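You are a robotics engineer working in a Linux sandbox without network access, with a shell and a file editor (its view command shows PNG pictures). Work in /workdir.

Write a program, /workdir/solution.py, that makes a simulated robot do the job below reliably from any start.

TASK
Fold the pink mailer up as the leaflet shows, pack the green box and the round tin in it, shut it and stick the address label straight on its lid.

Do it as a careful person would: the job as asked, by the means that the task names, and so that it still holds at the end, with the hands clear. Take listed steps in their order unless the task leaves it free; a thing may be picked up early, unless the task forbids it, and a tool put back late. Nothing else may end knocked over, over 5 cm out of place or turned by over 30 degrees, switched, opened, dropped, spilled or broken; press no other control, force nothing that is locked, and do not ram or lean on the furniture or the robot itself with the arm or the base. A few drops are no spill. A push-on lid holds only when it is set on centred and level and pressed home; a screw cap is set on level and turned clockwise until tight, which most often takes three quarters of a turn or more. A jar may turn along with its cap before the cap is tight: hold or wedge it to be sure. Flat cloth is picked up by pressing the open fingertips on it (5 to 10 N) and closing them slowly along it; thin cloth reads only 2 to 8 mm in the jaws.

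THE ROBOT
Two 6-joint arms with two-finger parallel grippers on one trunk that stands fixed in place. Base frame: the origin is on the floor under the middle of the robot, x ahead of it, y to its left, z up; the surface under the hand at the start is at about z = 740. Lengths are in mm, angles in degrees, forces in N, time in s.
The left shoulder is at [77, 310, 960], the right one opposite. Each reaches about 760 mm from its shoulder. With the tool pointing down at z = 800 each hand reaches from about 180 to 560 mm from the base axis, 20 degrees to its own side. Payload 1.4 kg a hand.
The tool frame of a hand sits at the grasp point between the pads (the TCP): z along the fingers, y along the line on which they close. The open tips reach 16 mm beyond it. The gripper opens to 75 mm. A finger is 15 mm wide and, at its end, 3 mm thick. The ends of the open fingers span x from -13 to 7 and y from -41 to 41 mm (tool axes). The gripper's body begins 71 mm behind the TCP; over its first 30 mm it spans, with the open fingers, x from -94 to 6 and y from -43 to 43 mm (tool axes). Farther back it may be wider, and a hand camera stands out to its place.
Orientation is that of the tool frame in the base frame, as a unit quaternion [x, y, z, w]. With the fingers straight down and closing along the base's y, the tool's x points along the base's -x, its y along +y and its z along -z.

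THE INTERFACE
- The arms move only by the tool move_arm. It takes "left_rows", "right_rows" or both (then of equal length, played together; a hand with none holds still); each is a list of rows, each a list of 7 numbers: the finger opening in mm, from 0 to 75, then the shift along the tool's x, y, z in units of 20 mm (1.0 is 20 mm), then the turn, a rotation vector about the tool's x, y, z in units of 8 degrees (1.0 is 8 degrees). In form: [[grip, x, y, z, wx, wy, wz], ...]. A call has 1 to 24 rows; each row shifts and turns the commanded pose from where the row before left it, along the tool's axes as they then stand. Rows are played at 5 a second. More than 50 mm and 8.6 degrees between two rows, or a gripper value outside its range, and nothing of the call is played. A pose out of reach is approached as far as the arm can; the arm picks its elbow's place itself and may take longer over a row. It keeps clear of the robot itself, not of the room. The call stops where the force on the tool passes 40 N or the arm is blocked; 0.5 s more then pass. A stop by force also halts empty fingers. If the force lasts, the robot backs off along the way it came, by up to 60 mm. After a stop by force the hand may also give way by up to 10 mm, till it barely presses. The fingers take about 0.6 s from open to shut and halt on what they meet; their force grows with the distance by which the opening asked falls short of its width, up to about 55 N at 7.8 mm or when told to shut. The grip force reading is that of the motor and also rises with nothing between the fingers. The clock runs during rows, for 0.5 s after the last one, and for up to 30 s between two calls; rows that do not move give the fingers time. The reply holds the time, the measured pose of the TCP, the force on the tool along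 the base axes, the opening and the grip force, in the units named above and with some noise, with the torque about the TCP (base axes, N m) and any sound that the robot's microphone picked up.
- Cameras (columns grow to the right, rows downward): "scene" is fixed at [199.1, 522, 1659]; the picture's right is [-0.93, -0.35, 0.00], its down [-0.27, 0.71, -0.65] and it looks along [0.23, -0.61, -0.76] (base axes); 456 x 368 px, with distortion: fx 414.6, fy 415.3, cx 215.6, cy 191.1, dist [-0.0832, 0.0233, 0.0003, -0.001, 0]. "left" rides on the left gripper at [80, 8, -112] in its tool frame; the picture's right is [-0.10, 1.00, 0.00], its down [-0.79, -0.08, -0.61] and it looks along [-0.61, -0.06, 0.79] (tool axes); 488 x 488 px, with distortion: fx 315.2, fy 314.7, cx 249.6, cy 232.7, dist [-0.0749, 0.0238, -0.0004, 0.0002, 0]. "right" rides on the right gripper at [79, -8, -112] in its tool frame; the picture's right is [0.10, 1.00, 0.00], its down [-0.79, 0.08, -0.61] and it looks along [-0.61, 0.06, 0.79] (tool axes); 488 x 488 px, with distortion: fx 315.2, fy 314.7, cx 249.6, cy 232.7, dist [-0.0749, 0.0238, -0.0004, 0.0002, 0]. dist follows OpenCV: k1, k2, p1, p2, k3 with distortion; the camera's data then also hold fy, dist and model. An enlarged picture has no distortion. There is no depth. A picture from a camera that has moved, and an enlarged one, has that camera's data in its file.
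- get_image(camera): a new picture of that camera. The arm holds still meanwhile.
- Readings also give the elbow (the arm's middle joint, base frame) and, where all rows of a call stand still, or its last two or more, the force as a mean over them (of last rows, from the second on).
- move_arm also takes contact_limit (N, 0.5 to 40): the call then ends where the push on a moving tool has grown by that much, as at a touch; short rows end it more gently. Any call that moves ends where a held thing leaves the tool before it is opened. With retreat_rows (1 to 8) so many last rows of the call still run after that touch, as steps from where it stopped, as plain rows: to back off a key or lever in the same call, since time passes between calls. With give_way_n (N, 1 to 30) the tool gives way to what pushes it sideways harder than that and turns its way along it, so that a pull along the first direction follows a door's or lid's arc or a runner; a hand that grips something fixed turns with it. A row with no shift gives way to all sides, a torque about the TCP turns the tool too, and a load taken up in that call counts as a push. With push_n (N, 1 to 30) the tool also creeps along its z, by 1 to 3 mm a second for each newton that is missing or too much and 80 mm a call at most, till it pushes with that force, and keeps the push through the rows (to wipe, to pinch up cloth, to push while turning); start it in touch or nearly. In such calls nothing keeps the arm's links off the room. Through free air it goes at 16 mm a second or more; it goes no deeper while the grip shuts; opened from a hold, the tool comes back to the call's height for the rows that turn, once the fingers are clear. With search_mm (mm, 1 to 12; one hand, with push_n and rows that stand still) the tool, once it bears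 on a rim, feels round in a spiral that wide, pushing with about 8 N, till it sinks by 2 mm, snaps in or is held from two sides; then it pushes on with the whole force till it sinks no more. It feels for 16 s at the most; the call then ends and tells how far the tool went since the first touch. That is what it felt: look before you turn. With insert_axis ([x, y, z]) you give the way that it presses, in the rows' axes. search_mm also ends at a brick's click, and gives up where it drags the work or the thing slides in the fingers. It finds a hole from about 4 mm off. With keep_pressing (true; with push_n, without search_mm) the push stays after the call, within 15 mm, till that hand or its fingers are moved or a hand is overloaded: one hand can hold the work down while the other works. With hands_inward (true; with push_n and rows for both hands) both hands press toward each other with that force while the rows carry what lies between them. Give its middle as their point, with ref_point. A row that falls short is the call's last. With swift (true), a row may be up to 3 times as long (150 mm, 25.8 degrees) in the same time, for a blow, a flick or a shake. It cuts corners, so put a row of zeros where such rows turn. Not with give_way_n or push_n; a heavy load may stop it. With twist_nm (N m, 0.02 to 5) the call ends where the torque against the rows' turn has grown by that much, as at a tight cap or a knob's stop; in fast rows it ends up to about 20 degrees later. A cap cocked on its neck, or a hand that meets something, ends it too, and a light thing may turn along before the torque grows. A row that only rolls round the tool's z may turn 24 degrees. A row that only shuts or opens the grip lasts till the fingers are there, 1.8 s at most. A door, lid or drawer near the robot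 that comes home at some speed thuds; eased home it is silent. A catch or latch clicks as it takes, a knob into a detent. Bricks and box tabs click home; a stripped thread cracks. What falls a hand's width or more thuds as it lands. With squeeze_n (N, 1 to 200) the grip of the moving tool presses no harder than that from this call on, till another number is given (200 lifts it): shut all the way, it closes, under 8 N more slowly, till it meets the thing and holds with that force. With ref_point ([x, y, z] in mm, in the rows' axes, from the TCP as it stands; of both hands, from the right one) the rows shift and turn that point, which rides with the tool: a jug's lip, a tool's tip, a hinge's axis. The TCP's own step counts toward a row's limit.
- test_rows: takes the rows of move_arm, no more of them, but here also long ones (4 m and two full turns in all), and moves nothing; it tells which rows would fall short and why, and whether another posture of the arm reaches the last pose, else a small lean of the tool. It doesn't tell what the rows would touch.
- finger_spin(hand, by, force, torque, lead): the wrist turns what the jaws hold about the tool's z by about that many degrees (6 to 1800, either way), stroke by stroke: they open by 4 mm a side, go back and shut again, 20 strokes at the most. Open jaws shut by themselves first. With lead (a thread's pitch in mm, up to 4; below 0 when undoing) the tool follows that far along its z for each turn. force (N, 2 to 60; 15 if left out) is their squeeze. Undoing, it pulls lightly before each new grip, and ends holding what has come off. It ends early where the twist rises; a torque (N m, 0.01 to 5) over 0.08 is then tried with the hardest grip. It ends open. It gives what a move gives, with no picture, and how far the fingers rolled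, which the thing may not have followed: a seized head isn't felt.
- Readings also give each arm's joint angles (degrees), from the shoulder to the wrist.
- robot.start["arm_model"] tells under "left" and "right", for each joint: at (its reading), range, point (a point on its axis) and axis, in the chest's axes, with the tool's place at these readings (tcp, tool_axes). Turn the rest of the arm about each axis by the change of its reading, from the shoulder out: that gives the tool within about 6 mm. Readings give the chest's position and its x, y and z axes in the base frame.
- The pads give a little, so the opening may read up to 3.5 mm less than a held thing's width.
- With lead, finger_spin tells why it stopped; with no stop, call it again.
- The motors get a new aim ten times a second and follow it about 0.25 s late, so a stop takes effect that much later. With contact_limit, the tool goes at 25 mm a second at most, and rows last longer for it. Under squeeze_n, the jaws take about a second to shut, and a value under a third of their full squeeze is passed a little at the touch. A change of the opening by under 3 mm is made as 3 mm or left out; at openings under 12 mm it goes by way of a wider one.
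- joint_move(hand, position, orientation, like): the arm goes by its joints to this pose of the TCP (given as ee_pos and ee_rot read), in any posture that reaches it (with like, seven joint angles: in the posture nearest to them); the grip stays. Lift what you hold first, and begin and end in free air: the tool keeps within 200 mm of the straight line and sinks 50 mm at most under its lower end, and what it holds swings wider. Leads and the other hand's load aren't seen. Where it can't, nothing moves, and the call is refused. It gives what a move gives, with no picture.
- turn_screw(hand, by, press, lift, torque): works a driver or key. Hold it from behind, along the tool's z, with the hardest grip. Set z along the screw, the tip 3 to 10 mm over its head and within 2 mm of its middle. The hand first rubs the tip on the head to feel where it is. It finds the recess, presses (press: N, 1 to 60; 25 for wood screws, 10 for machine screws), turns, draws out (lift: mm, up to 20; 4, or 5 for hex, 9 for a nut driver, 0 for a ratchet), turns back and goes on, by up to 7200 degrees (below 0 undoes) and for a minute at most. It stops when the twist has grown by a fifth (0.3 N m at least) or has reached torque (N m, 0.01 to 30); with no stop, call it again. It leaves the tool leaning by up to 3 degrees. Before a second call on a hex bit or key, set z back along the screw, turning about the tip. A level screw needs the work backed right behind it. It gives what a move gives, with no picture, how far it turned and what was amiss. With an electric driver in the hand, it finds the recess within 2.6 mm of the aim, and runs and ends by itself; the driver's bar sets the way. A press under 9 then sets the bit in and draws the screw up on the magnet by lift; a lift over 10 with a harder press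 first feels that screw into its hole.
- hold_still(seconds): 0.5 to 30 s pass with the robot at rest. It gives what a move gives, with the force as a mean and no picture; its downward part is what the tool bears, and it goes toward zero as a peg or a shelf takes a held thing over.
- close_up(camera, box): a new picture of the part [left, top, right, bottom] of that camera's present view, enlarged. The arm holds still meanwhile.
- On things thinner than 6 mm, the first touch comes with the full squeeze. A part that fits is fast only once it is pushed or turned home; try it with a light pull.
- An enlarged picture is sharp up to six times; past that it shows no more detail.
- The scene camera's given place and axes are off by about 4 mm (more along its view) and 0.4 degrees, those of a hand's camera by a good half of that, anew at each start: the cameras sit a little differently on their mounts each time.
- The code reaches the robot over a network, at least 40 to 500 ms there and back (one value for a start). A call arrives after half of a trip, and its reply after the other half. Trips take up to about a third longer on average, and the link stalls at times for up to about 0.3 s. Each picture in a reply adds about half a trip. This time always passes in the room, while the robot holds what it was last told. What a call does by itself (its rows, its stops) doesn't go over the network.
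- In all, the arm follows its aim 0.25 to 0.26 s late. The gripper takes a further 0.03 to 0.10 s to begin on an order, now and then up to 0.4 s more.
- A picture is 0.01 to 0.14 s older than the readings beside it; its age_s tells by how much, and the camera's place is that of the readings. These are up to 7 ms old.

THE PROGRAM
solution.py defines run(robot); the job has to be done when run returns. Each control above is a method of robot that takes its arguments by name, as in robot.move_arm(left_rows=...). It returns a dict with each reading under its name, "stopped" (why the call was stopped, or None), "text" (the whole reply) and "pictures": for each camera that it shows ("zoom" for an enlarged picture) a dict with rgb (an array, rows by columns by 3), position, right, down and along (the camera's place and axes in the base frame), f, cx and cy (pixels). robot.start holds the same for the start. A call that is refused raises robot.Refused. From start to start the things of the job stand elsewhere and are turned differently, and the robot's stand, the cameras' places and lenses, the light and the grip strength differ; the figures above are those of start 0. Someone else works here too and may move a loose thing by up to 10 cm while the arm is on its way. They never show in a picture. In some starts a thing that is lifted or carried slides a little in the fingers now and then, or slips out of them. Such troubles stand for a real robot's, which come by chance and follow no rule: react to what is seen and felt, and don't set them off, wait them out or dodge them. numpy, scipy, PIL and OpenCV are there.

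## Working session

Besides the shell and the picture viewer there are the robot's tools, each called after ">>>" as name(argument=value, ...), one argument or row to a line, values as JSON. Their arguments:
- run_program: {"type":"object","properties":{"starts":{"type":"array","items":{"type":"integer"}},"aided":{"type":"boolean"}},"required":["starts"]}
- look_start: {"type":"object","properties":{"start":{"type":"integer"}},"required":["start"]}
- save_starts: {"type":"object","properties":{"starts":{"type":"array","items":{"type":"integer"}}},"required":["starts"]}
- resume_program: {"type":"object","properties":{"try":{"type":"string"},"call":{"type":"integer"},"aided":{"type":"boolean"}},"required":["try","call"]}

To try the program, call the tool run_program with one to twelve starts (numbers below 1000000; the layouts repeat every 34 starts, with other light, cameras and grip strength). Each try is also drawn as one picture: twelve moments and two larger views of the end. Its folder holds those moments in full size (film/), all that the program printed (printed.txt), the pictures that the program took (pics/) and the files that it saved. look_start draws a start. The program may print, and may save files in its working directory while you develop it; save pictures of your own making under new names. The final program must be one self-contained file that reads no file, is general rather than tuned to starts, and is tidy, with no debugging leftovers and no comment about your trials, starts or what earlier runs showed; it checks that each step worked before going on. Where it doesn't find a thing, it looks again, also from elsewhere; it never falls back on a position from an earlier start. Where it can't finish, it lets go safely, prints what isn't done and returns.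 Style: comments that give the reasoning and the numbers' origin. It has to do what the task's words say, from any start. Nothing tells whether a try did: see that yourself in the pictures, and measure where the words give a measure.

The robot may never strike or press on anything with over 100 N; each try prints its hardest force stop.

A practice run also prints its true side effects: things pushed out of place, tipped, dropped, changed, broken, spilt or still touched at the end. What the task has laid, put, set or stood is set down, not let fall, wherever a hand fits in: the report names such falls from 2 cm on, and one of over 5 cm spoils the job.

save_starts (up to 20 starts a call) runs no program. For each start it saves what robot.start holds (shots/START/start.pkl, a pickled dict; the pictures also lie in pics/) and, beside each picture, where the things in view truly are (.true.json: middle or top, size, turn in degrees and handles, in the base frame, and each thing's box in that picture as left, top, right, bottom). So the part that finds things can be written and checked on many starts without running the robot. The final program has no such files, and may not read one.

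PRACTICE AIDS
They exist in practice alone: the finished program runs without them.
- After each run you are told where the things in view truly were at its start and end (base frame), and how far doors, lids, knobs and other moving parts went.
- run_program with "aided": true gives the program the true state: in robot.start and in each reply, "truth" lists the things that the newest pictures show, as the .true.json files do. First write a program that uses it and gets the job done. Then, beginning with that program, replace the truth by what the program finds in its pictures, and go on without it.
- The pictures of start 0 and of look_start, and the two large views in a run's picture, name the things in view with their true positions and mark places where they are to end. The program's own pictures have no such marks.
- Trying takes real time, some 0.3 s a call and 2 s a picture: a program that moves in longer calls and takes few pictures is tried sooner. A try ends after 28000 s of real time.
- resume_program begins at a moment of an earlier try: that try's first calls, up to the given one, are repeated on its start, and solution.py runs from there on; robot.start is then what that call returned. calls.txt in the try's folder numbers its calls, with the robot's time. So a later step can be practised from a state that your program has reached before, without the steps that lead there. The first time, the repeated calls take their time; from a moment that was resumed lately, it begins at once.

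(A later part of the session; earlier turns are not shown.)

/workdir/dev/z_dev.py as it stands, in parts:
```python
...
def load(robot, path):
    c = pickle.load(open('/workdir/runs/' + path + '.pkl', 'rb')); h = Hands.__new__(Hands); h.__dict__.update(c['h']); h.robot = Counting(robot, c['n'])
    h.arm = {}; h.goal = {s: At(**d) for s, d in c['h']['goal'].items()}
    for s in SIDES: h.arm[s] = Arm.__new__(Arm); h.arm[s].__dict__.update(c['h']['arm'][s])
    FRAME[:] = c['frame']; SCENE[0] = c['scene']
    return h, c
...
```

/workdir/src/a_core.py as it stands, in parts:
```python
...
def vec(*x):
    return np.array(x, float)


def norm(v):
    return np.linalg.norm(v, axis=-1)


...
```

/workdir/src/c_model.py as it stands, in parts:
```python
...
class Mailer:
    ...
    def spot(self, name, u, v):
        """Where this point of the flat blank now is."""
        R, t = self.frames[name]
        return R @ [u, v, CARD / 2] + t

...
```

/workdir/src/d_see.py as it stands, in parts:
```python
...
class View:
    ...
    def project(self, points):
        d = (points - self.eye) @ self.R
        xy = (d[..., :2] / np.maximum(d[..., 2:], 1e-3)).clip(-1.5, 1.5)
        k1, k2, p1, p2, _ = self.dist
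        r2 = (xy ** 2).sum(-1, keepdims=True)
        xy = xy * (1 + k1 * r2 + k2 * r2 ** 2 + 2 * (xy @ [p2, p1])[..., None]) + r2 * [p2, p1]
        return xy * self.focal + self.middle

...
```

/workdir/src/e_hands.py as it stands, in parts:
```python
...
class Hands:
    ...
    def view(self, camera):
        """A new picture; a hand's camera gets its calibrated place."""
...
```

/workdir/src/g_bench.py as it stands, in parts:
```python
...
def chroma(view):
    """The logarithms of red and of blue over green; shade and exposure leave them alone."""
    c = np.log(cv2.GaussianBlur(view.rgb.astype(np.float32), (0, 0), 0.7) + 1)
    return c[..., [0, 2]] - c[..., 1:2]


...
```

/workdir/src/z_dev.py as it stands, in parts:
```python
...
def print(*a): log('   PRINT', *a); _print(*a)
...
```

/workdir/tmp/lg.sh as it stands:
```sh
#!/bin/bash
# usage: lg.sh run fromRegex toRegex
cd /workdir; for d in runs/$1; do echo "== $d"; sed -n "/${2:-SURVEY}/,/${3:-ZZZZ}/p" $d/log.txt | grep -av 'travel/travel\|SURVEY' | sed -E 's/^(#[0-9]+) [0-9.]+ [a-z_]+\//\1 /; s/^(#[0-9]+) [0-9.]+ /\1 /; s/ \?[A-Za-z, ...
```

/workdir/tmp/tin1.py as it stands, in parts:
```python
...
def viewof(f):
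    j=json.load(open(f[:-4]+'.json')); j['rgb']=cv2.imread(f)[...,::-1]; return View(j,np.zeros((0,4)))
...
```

View /workdir/tmp/a.png

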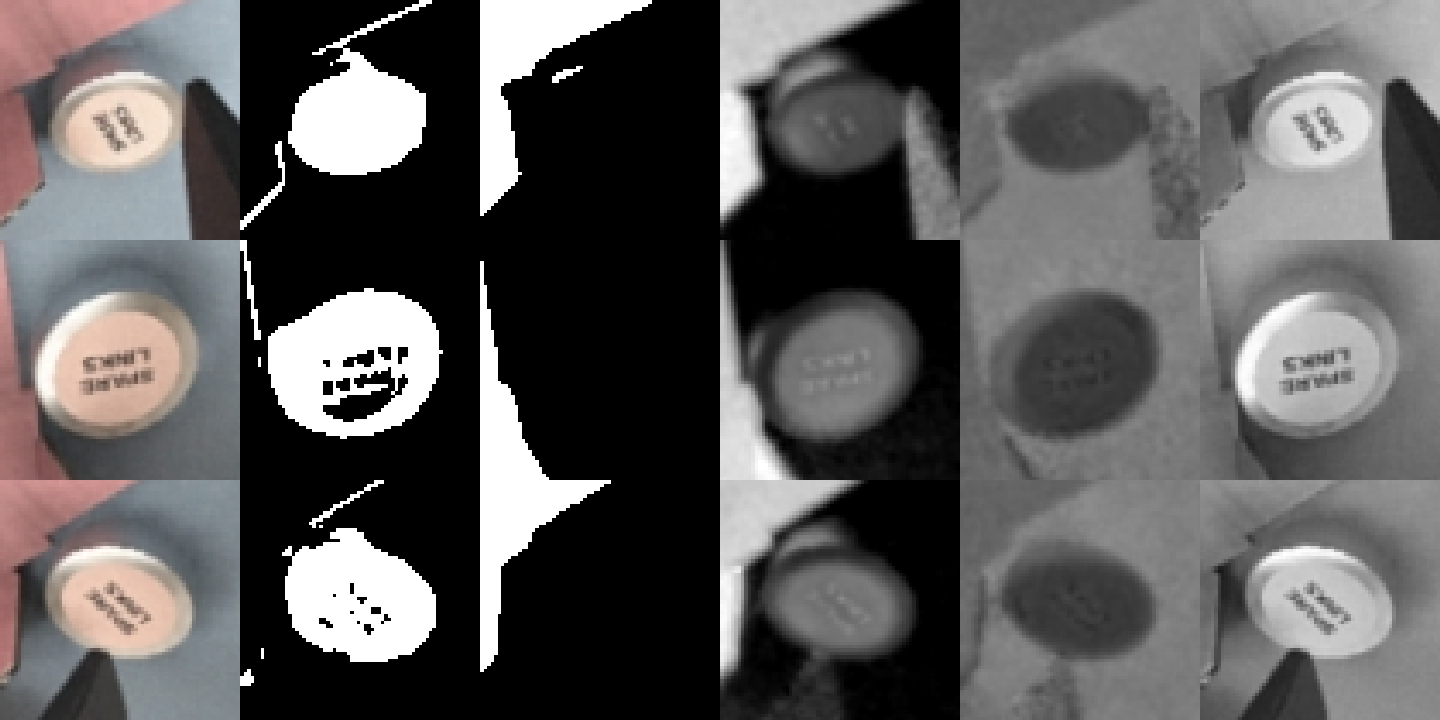

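```bash
cd /workdir; cat > tmp/tin2.py <<'E'
exec(open('tmp/tin1.py').read().split('out=[]')[0])
class U(pickle.Unpickler):
    def persistent_load(s,k): return None if not isinstance(k,str) or k=='robot' else globals().get(k,Job)
    def find_class(s,m,n):
        try: return super().find_class(m,n)
        except Exception: return globals()[n]
def variants(view,table):
    red, blue = np.moveaxis(chroma(view) - table, -1, 0)
    light = cv2.GaussianBlur(view.rgb[..., 1], (0, 0), 0.7).astype(float)
    bare = (np.hypot(red, blue) < 0.065) & (light > 85)
    level = np.median(light[bare]) if bare.sum() > 2000 else 1.05 * np.median(light[view.pink | (light > 120)])
    base=(red - blue > 0.085) & (red > 0)
    return {'old':base&(red<.25)&(light>.55*level),
     'b':base&(red<.33)&(blue<-.025)&~view.pink&(light>.55*level),
     'c':base&(red<.33)&(blue<-.2*red)&~view.pink&(light>.55*level),
     'd':base&(red<.33)&(blue<-.33*red)&(light>.55*level),
     'e':base&(red<.33)&(blue<-.33*red)&(light>.7*level)}
res={}
runs=sorted(glob.glob('runs/105*'))+sorted(glob.glob('runs/101*'))
for r in runs:
    j,_=U(open(r+'/ck0.pkl','rb')).load()
    if 'tin' not in j.bench.blocks: print(r,'no tin'); continue
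    fs=sorted(glob.glob(r+'/pics/*_left.png'))
    if '302' in r: c0=vec(466,170,748); fs=[f for f in fs if int(f.split('/')[-1][:3])>100][:14]
    else: c0=j.bench.blocks['tin'].centre; fs=[f for f in fs if 0<int(f.split('/')[-1][:3])<75][-7:]
    for f in fs:
        v=viewof(f); px=v.project(c0)
        if not (30<px[0]<458 and 30<px[1]<300): continue
        row=[]
        for k,m in variants(v,j.table['left']).items():
            b=spot(v,{'tin':m},'tin'); ok=b is not None and norm(b.centre-c0)<70
            row.append(b.misfit if ok else (9 if b is None else -b.misfit)); res.setdefault(k,[]).append(row[-1])
        if max(row)-min(row)>.5: print(f[-30:],np.array(row))
for k,v in res.items(): v=np.array(v); print(k,len(v),'<1',((v>0)&(v<1)).sum(),'<1.5',((v>0)&(v<1.5)).sum(),'<2',((v>0)&(v<2)).sum(),'false',(v<0).sum(),v[v<0])
E
python3 tmp/tin2.py
```

```text
105_start302/pics/125_left.png [9.   1.72 1.52 1.43 1.24]
105_start302/pics/128_left.png [1.65 1.28 1.26 0.96 0.96]
105_start302/pics/130_left.png [9.   1.42 1.22 1.08 0.88]
105_start302/pics/134_left.png [9.   1.6  1.32 1.06 0.99]
105_start302/pics/139_left.png [9.   1.65 1.32 1.16 1.02]
105_start302/pics/141_left.png [1.34 1.23 0.88 0.5  0.9 ]
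105_start302/pics/146_left.png [9.   1.7  1.54 1.42 1.28]
105_start302/pics/148_left.png [1.94 1.34 1.3  1.   0.97]
105_start302/pics/151_left.png [1.8  1.41 1.11 0.95 0.88]
101_start247/pics/062_left.png [0.28 0.27 0.28 0.28 1.12]
101_start269/pics/061_left.png [9.   9.   9.   9.   1.94]
old 81 <1 35 <1.5 41 <2 54 false 0 []
b 81 <1 35 <1.5 45 <2 59 false 0 []
c 81 <1 36 <1.5 47 <2 59 false 0 []
d 81 <1 38 <1.5 49 <2 59 false 0 []
e 81 <1 40 <1.5 49 <2 60 false 0 []
```

```bash
cd /workdir; grep -a '! travel' runs/105*282/log.txt | head -2; W=165 tmp/lg.sh '105*282' 'ck2' 'ZZZ' | grep -a 'PLAN\|CHOSE\|FIND' | head; grep -a 'LOOK\|=====\|PRINT\|FIND\|CHOSE\|INSIDE\|LABEL\|  !' runs/105*303/log.txt | sed -E 's/true.*//' | cut -c1-130 | head -70; sed -n 60,188p src/a_core.py
```

```text
   ! travel: the right hand has no free way to [ 425. -144.  832.] margin -14 gaps [ 88.5 142.4 324.4  43.8  33.9] from [159.  160.8 366.2  84.2 111.2]
   ! travel: the right hand has no free way to [ 424. -143.  833.] margin -13 gaps [ 88.9 142.  271.8  43.9  33.9] from [159.  160.8 312.8  84.2 110.8]
 PLAN [412.2 -29.1 40.7] -> [408 -29.5 -20 ] cost 112 () 1.1s
 PLAN [412.2 -29.1 40.7] -> [414 -8 3] cost 5 ('green box', 'tin') 0.8s
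#151 FIND green box [341.7 228.2 749 ] -71.5 0.59 true [341.2 226.3 108 749 ]
#158 FIND green box [287 241.9 749 ] -73.0 0.82 true [287.2 241.3 107 749 ]
 PLAN [412.2 -29.1 40.7] -> [418 -8 27] cost 7 () 1.0s
 PLAN [411.4 -29.2 40.4] -> [418 -8 27] cost 7 () 1.0s
 PLAN [411.8 -28.5 40.5] -> [418 -8 27] cost 7 () 1.0s
   ! travel: the left hand has no free way to [ 82. 158. 912.] margin 10 gaps [144.8  25.1 274.2  59.8 151.3] from [128.3  50.7 44
#56 63.0 ===== ck0 @55 raising the back wall
#65 LOOK r sup 0.94 err [-1.  0.  0.] {F: 69} moved [-6.  8.  2.] 
#68 LOOK r sup 0.81 err [ 0. -0.  0.] {F: 56} moved [ 1. -0. -0.] 
#81 LOOK r sup 0.78 err [-1.  1. -0.] {} moved [-3.  1. -0.] 
   CHOSE 0 left [410.   96.5  37. ] cost 21  rim 15
#106 LOOK r sup 0.94 err [-1.  1.  0.] {} moved [ 5. -4. -2.] 
#119 LOOK l sup 0.88 err [ 0. -1.  0.] {Lw: -5, Rbe: 13} moved [ 2. -3. -0.] 
#119 176.1 ===== ck1 @117 raising the front wall
#145 LOOK r sup 0.93 err [ 0.  1. -0.] {tuck: -9} moved [ 8. -1.  5.] 
#145 229.3 ===== ck2 @143 folding the left ears in
#155 LOOK l sup 0.96 err [ 2.  1. -0.] {} moved [1. 1. 0.] 
#164 LOOK l sup 0.96 err [ 1. -1.  0.] {} moved [-0. -2. -2.] 
#173 LOOK l sup 0.98 err [ 1. -1.  1.] {} moved [-1.  1. -0.] 
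#173 286.4 ===== ck3 @171 folding the right ears in
   CHOSE 3 left [388.  87. -26.] cost 22  rim 11
#184 LOOK r sup 0.85 err [-1. -1. -0.] {} moved [1. 4. 0.] 
#193 LOOK r sup 0.85 err [-1. -0.  1.] {} moved [ 6. 11.  2.] 
#202 LOOK r sup 0.86 err [-1. -0.  0.] {} moved [ 0. -1. -1.] 
#211 LOOK r sup 0.88 err [-1. -1. -0.] {} moved [ 1.  0. -0.] 
#211 363.0 ===== ck4 @209 bending the right flap
#218 LOOK r sup 0.90 err [1. 1. 0.] {} moved [2. 6. 0.] 
#231 LOOK r sup 0.91 err [1. 1. 0.] {} moved [-1. -3. -0.] 
#231 393.0 ===== ck5 @229 rolling the right wall
#236 LOOK l sup 0.87 err [ 1. -1. -0.] {Ri: -5} moved [-1. -1. -0.] 
#243 LOOK r sup 0.85 err [ 1. -0.  0.] {} moved [-5.  3.  0.] 
    ! heard: click, click
#255 LOOK r sup 0.87 err [1. 1. 1.] {} moved [ 5. -2. -1.] 
#255 429.8 ===== ck6 @253 bending the left flap
#265 LOOK l sup 0.89 err [ 1. -1. -0.] {} moved [-4. -4.  0.] 
#278 LOOK l sup 0.85 err [ 1. -2. -1.] {} moved [2. 2. 0.] 
#278 465.7 ===== ck7 @276 rolling the left wall
#282 LOOK l sup 0.85 err [ 0. -2. -1.] {Rw: -6} moved [-1.  2.  1.] 
    ! heard: click, click
#294 LOOK l sup 0.78 err [ 1. -1. -0.] {} moved [-0.  2. -0.] 
#294 492.6 ===== ck8 @292 packing the green box
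#298 LOOK l sup 0.95 err [ 1. -1.  0.] {} moved [-1.  1.  0.] 
   INSIDE green box False
#300 FIND green box [359.2 343.4 749. ] -65.0 0.92 
#315 LOOK l sup 0.93 err [ 2. -1.  1.] {} moved [ 9. -1. -0.] 
   INSIDE green box True
#315 520.3 ===== ck9 @313 packing the tin
#318 LOOK l sup 0.87 err [ 2. -0.  1.] {} moved [-2.  1. -1.] 
   INSIDE tin False
#320 FIND tin [498.4 331.5 748.5] 66.8 0.95 
#332 LOOK l sup 0.91 err [ 3. -1.  1.] {} moved [ 2. -2. -1.] 
   INSIDE tin True
#332 544.2 ===== ck10 @330 folding the right wing in
#344 LOOK l sup 0.91 err [ 0. -1. -0.] {} moved [-2. -0. -0.] 
#350 LOOK r sup 0.83 err [ 4. -0. -2.] {Lw: 7, Rw: -6} moved [-0.  1. -1.] 
#359 LOOK r sup 0.76 err [ 6.  1. -1.] {Lw: 8} moved [-2.  2.  3.] 
#359 585.8 ===== ck11 @357 folding the left wing in
#364 LOOK r sup 0.81 err [ 7.  2. -1.] {Lw: 8} moved [-6. -1.  1.] 
#370 LOOK l sup 0.90 err [ 2. -1. -0.] {} moved [-4. -2.  0.] 
#379 LOOK l sup 0.90 err [ 2. -1.  0.] {} moved [-1.  1. -1.] 
#379 614.1 ===== ck12 @377 bending the tuck flap
#386 LOOK r sup 0.89 err [-1.  0.  0.] {Rw: 8} moved [ 3.  3. -0.] 
#386 628.3 ===== ck13 @384 shutting the lid
#398 LOOK r sup 0.85 err [0. 1. 0.] {} moved [-9.  4. -0.] 
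#398 649.2 ===== ck14 @396 laying the label on
   LABEL None
#400 FIND label [ 432.2 -207.3  815.3] 20.7 0.45 
#420 LOOK l sup 0.75 err [ 4. -3.  1.] {} moved [-1. -0. -0.] 
   LABEL [-4.4 -0.1 -2. ]
#420 681.6 ===== ck15 @418 rubbing the label down
   LABEL [-4.4 -0.1 -2. ]
#428 LOOK l sup 0.86 err [ 0. -3. -0.] {lid: 9} moved [-96.  25.  -5.] 
   LABEL [-3.  0.  0.]
#428 697.1 ===== END @426 cpu 59
    return np.degrees(np.arctan2(y, x))


def wrap(a, period=360):
    return (a + period / 2) % period - period / 2


def turn(rotvec):
    """Rotation matrix of a rotation vector."""
    w = np.radians(np.asarray(rotvec, float))
    a = norm(w)[..., None, None] / np.pi
    K = cross(np.eye(3), w[..., None, :])
    return np.eye(3) + np.sinc(a) * K + 0.5 * np.sinc(a / 2) ** 2 * (K @ K)


def turn_of(R):
    return Rotation.from_matrix(R).as_rotvec(degrees=True)


def rx(a):
    return turn(np.multiply.outer(a, [1, 0, 0]))


def ry(a):
    return turn(np.multiply.outer(a, [0, 1, 0]))


def rz(a):
    return turn(np.multiply.outer(a, UP))


def held(az, pitch=0.0, lean=0.0):
    """A hand's orientation: fingers down with the camera's side facing the bearing az, then its top
    tipped by pitch towards that side, and the whole leant by lean towards az + 90."""
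    return rz(az) @ rx(-lean) @ ry(pitch) @ np.diag([1.0, -1.0, -1.0])


def grid(*axes):
    return np.stack(np.meshgrid(*axes, indexing="ij"), -1).reshape(-1, len(axes)).astype(float)


# ---------------------------------------------------------------------------- the arms

class Arm:
    """One arm's kinematics: as the motors read it, and as it truly stands."""

    USED = [0, 1, 3, 4, 5, 6]  # the third of the seven listed joints does not move
    # The errors that calibration finds, with the spread expected of each: joint zeros (degrees),
    # sag (degrees per N m of gravity), play towards the side that gravity pulls to (degrees),
    # the mount's tilt and shift, and the camera's turn and shift on the gripper.
    SPREAD = np.r_[[1.5] * 3, [3.5] * 3, 0.01, 0.06, 0.1, 0.15, 0.15, 0.01, [0.03] * 3, [0.1] * 3,
                   0.4, 0.5, 0.1, [10.0] * 3, [0.25] * 3, [2.0] * 3]
    USUAL = np.r_[[0.0] * 6, 0.0, 0.03, 0.05, 0.25, 0.2, 0.0, [0.0] * 3, [0.1] * 3,
                  0.0, -0.7, 0.0, [0.0] * 9]
    STIFFNESS = vec(80, 80, 80, 10, 10, 10)  # N m per radian, from the joints' lag under a push

    def __init__(self, start, side):
        model, chest = start["arm_model"][side], np.array(start["chest position"], float)
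        self.at = np.array(model["at"])[self.USED]
        self.range = np.array(model["range"])[self.USED]
        self.points = np.array(model["point"])[self.USED] + chest
        self.axes = unit(np.array(model["axis"])[self.USED])
        self.tcp = np.array(model["tcp"]) + chest
        self.tool = Rotation.from_matrix(np.array(model["tool_axes"]).T).as_matrix()
        self.errors = self.USUAL.copy()
        # With the upper arm upright and the rest pointing ahead, the links' sizes can be read off.
        p, R, P, A = self.chain(vec(0, 0, 90, 0, 90, 0))
        wrist = vec(P[4, 0], P[4, 1], P[5, 2])
        self.wrist = R.T @ (wrist - p)
        self.shoulder = P[1, 0] - P[0, 0], P[1, 2]
        self.links = norm(P[2] - P[1]), norm(P[3] - P[2]), wrist[0] - P[3, 0]
        self.bend = atand(P[3, 2] - P[2, 2], P[3, 0] - P[2, 0])
        self.sense = np.sign([A[0, 2], A[4, 2], A[5, 0]])

    def chain(self, q):
        """TCP, tool axes, and each joint's point and axis at the joint readings q."""
        steps = turn(self.axes * (q - self.at)[..., None])
        R, t, points, axes = np.eye(3), np.zeros(q.shape[:-1] + (3,)), [], []
        for k, (point, axis) in enumerate(zip(self.points, self.axes)):
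            points.append(R @ point + t)
            R = R @ steps[..., k, :, :]
            axes.append(R @ axis)
            t = points[-1] - R @ point
        return R @ self.tcp + t, R @ self.tool, np.stack(points, -2), np.stack(axes, -2)

    def real(self, q, errors=None):
        """Like chain, with the calibrated errors. The links' masses are rough; calibration scales them."""
        e = self.errors if errors is None else errors
        p, R, P, A = self.chain(q)
        middles = np.concatenate([(P[..., :4, :] + P[..., 1:5, :]) / 2, P[..., 5:, :],
                                  (p + R @ vec(-38, 0, -100))[..., None, :]], -2)
        borne = np.triu(np.ones((6, 6))) * 9.81e-3 * vec(0, 1.3, 1.0, 0.45, 0.4, 0.7)
        load = (A * cross(borne @ middles - P * borne.sum(1)[:, None], -UP)).sum(-1)
        p, R, P, A = self.chain(q + e[:6] + e[6:12] * load + e[12:18] * np.tanh(load / 0.05))
        Q = turn(e[18:21])
        t = self.points[0] + e[21:24] - Q @ self.points[0]
        return p @ Q.T + t, Q @ R, P @ Q.T + t, A @ Q.T

    def camera(self, q, mount, errors=None):
        """The true place and axes of the hand's camera, from its given ones in the tool's axes."""
        e = self.errors if errors is None else errors
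        p, R = self.real(q, e)[:2]
        return p + apply(R, mount[0] + e[27:30]), R @ turn(e[24:27]) @ mount[1]

    def ideal(self, p, R):
        """Joint angles of the faultless arm, elbow up. A pose too far off gets an overstretched elbow."""
        upper, fore, hand = self.links
        wrist = p + R @ self.wrist - self.points[0] * [1, 1, 0]
        bearing = atand(wrist[..., 1], wrist[..., 0])
        L = rz(-bearing) @ R
        pitch, yaw = atand(L[..., 0, 2], L[..., 2, 2]) % 360, np.degrees(np.arcsin(L[..., 1, 2].clip(-1, 1)))
        x = apply(rz(-yaw) @ ry(90 - pitch), L[..., 0])
        out = norm(wrist[..., :2]) - hand * sind(pitch) - self.shoulder[0]
        up = wrist[..., 2] - hand * cosd(pitch) - self.shoulder[1]
        cosine = (out ** 2 + up ** 2 - upper ** 2 - fore ** 2) / (2 * upper * fore)
        elbow = np.degrees(np.arccos(cosine.clip(-1, 1)))
        lift = atand(out, up) - atand(fore * sind(elbow), upper + fore * cosd(elbow))
        elbow = elbow + self.bend
        return np.stack([self.sense[0] * bearing, lift, elbow - 100 * (cosine - 1).clip(0),
                         wrap(pitch - lift - elbow), 90 + self.sense[1] * yaw,
                         self.sense[2] * atand(x[..., 1], -x[..., 2])], -1)

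    def solve(self, tip, R, rounds=4):
        """Joint readings at which the fingertips truly have this pose."""
        q = wanted = self.ideal(tip - TIP * R[..., 2], R)
        for _ in range(rounds):
            q = q + wrap(wanted - self.ideal(*self.real(q)[:2])).clip(-12, 12)
        return np.where(wanted[..., 2:3] < self.bend + 8, wanted, q)
```

```bash
cd /workdir; for r in 101_start268 101_start264 101_start252 105_start303; do W=150 tmp/lg.sh $r 'ck15' 'ZZZ' | grep -a 'rub_label\|LOOK'; done; grep -a -B3 -A3 'hand has no free way to \[ 82' runs/105*303/log.txt | cut -c1-200
```

```text
#436 rub_label L14 at [-23.4 1.5 69.5] d [1.6 3.5 -1 ] r [0.7 -0.4 -0.1] F [0.5 1.3 -1.8] w 26.2 
#437 rub_label L15 at [-25 18.5 70.1] d [0 1.5 -0.4] r [0.8 -0.1 0.1] F [-1.4 1.6 -0.9] w 26.2 
#438 rub_label L16 at [-21.2 -18.4 71.4] d [3.8 2.6 0.9] r [0.7 -0.5 -0.2] F [0.4 0.8 -1.8] w 26.2 
#439 rub_label L3 at [-12.4 -2.1 129 ] d [0.6 -0.1 0.5] r [0.1 0 0.2] F [0.1 0.4 -1.8] w 26.2 
#442 LOOK l sup 0.75 err [0 -3 0] {lid: -15} moved [-79 14 1] true [293 -14.5 -5.5] tilt 0 B=91 lid=91 tuck=88 Lo=90 Lt=80 Li=99 Lw=90 Rfe=90 Ro=90 Rt
#433 rub_label L14 at [-17.3 -0.5 67.5] d [0.7 1.5 -3 ] r [0.8 -0.2 0.2] F [0.3 -0.2 -2 ] w 26.1 
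#434 rub_label L15 at [-15.5 18.9 71.3] d [2.5 1.9 0.8] r [0.5 -0.4 0.3] F [-0.3 0.5 -2.3] w 26.1 
#435 rub_label L16 at [-17.2 -22.3 70.3] d [0.8 -1.3 -0.2] r [-0.1 0 0 ] F [0.5 -0.5 -0.2] w 26.1 
#436 rub_label L3 at [-5.9 -2.1 128.6] d [0.1 -0.1 0.1] r [-0.1 -0.1 0.2] F [-3.2 2.6 -0.6] w 26.1 
#439 LOOK l sup 0.91 err [0 -2 0] {lid: 16} moved [-89 15 -5] true [283.7 20.7 -9.6] tilt 0 F=89 B=91 lid=91 tuck=88 Lo=90 Lt=83 Li=96 Lw=90 Rfe=90 Ro
#453 rub_label L14 at [-16.6 2.5 70.7] d [1.4 3.5 0.2] r [0.7 -0.4 0.2] F [2.2 -1.5 -1.1] w 26.2 
#454 rub_label L15 at [-16.3 19.2 69 ] d [1.7 1.2 -1.5] r [0.6 0 -0.1] F [0.2 -0.1 -0.7] w 26.2 
#455 rub_label L16 at [-16.2 -19.7 70.8] d [1.8 0.3 0.3] r [-0.2 0 0 ] F [7.2 -4.3 -1.1] w 26.2 
#456 rub_label L3 at [-4.7 -0.2 131.1] d [1.3 0.8 2.6] r [-0.2 -0.2 0.1] F [-3.3 0.4 -1.7] w 26.2 
#459 LOOK l sup 0.91 err [1 0 -1] {lid: 11} moved [-90 27 -3] true [289 28.5 -18 ] tilt 0 B=91 lid=91 tuck=88 Lo=90 Lt=82 Li=98 Lw=90 Rfe=90 Ro=90 Rt=
#422 rub_label L14 at [-27 1.5 71.3] d [-0.6 1.5 0.8] r [0.3 -0.4 0.2] F [-0.3 0.5 -2.2] w 26.0 
#423 rub_label L15 at [-25.7 21 71.3] d [0.8 2 0.8] r [0.7 -0.4 -0.1] F [0.1 0.2 -1.7] w 26.0 
#424 rub_label L16 at [-27.1 -19.1 70.4] d [-0.6 0 -0.1] r [0.2 -0.2 0.3] F [0.2 -0.4 -1.9] w 26.0 
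#425 rub_label L3 at [-15.3 0.1 129.5] d [-0.8 0.1 1 ] r [-0.1 0 0.1] F [-3 0.4 -3 ] w 26.0 
#428 LOOK l sup 0.86 err [0 -3 0] {lid: 9} moved [-96 25 -5] true [275.6 56.5 -16.9] tilt 0 B=91 lid=91 tuck=88 Lo=90 Lt=82 Li=97 Lw=90 Rfe=90 Ro=90 R
#10 11.8 travel/travel L3 at [ 90.3  47.6 125.4] d [ 2.5 -0.2  0.5] r [ 0.1 -0.2  0.2] F [-3.4  2.8 -0.8] 
#12 13.4 travel/travel L4 at [ 86.1  88.9 165. ] d [0.1 1.1 0.5] r [-0.   0.1  0.1] F [ 3.5 -2.3  1.6] 
#14 14.8 travel/travel L3 at [ 39.9 126.3 142.3] d [-1.6 -1.5  0.6] r [-0.1  0.3 -0.2] F [ 1.2 -1.2  0.7] 
   ! travel: the left hand has no free way to [ 82. 158. 912.] margin 10 gaps [144.8  25.1 274.2  59.8 151.3] from [128.3  50.7 443.6  43.3 125.5]
#17 18.6 travel/travel L13 at [-48.8  39.6 161.1] d [-1.6  0.9 -1.5] r [-0.  -0.1 -0.1] F [1.7 0.4 1.4] 
#19 20.2 travel/travel L4 at [-30.1 -50.6 165.5] d [ 2.5 -1.  -1.7] r [0.  0.1 0.2] F [-2.6  6.  -1.6] 
#21 21.8 travel/travel L4 at [-76.8  -3.7 145.5] d [ 1.2 -0.6 -0.4] r [-0.2  0.1  0.4] F [ 2.1 -3.8  1.6] 
```

```bash
cd /workdir; ls runs | tail -22 | tr '\n' ' '; for d in runs/10[234]*; do echo "== $d"; grep -a -A2 'out of reach' $d/log.txt | grep -av '^--' | sed -E 's/hand out of reach, approached as far as the arm can//; s/^(#[0-9]+) [0-9.]+ /\1 /; s/ +/ /g' | cut -c1-170 | head -16; done; sed -n '/^def recognise/,$p' src/d_see.py; sed -n '/^class Mailer/,$p' src/c_model.py | grep -n 'def \|"""'
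```

```text
101_start248 101_start252 101_start253 101_start257 101_start264 101_start265 101_start268 101_start269 101_start271 102_start257 103_start243 104_start243 105_start274 105_start277 105_start281 105_start282 105_start287 105_start291 105_start299 105_start302 105_start303 105_start305 == runs/102_start257
== runs/103_start243
== runs/104_start243
def recognise(views, expected, tilt, gains):
    """The state of the mailer that explains the views best. The search starts close round the
    expected one, and widens to a hand's breadth and more while too few edges are found.
    Only the creases named in `gains` may have changed."""
    def refine(guess, gates):
        loose = {name: 3 if name in ("lid", "tuck") else 6 for name in gains}
        return fit(views, guess, loose, (10, 10, tilt, tilt, tilt, 4), gates)

    results = []
    for places in (around(expected.place, 24, 6, 6, 3), expected.place[None], around(expected.place, 64, 8, 16, 4),
                   around(expected.place, 144, 12, 36, 6)):
        guess = search(views, expected, places)
        state = refine(guess, (9, 6, 4, 3, 2))
        for _ in range(3):
            # What was not found goes back to its expected angle, lest it stay on an edge that is not its own.
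            kept = state.folded({name: guess.folds[name] for name in PANELS if not any(name in PANELS[k].line for k in state.confirmed)})
            guess = refold(views, kept, state.confirmed, gains)
            state = refine(guess, (6, 4, 3, 2, 1.5) if guess is not kept else (2, 1.5))
            if guess is kept:
                break
        results.append((sum(view.agreement(state) for view in views), len(results), state))
        if max(results)[2].support > 0.75:
            break
    return max(results)[2]
2:    """Where the mailer's base lies, and how far each crease is folded (degrees from flat)."""
4:    def __init__(self, origin, R, folds=None):
16:    def folded(self, folds):
19:    def placed(self, x, y, yaw):
23:    def place(self):
26:    def at(self, *point):
29:    def spot(self, name, u, v):
30:        """Where this point of the flat blank now is."""
34:    def points(self, kind):
35:        """All the panels' rim or face points."""
38:    def gap(self, spheres):
45:    def hits(self, eye, points):
46:        """For each panel and point: how far before the point the ray from the eye meets the panel
47:        (below 0: behind the point; NaN: it misses)."""
53:    def edges(self, eye):
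54:        """Where pink ends, seen from the eye: along the silhouette, and on both sides of a cut edge,
55:        whose flutes are cream. Gives points, ways out of the pink, and each one's panel number."""
```

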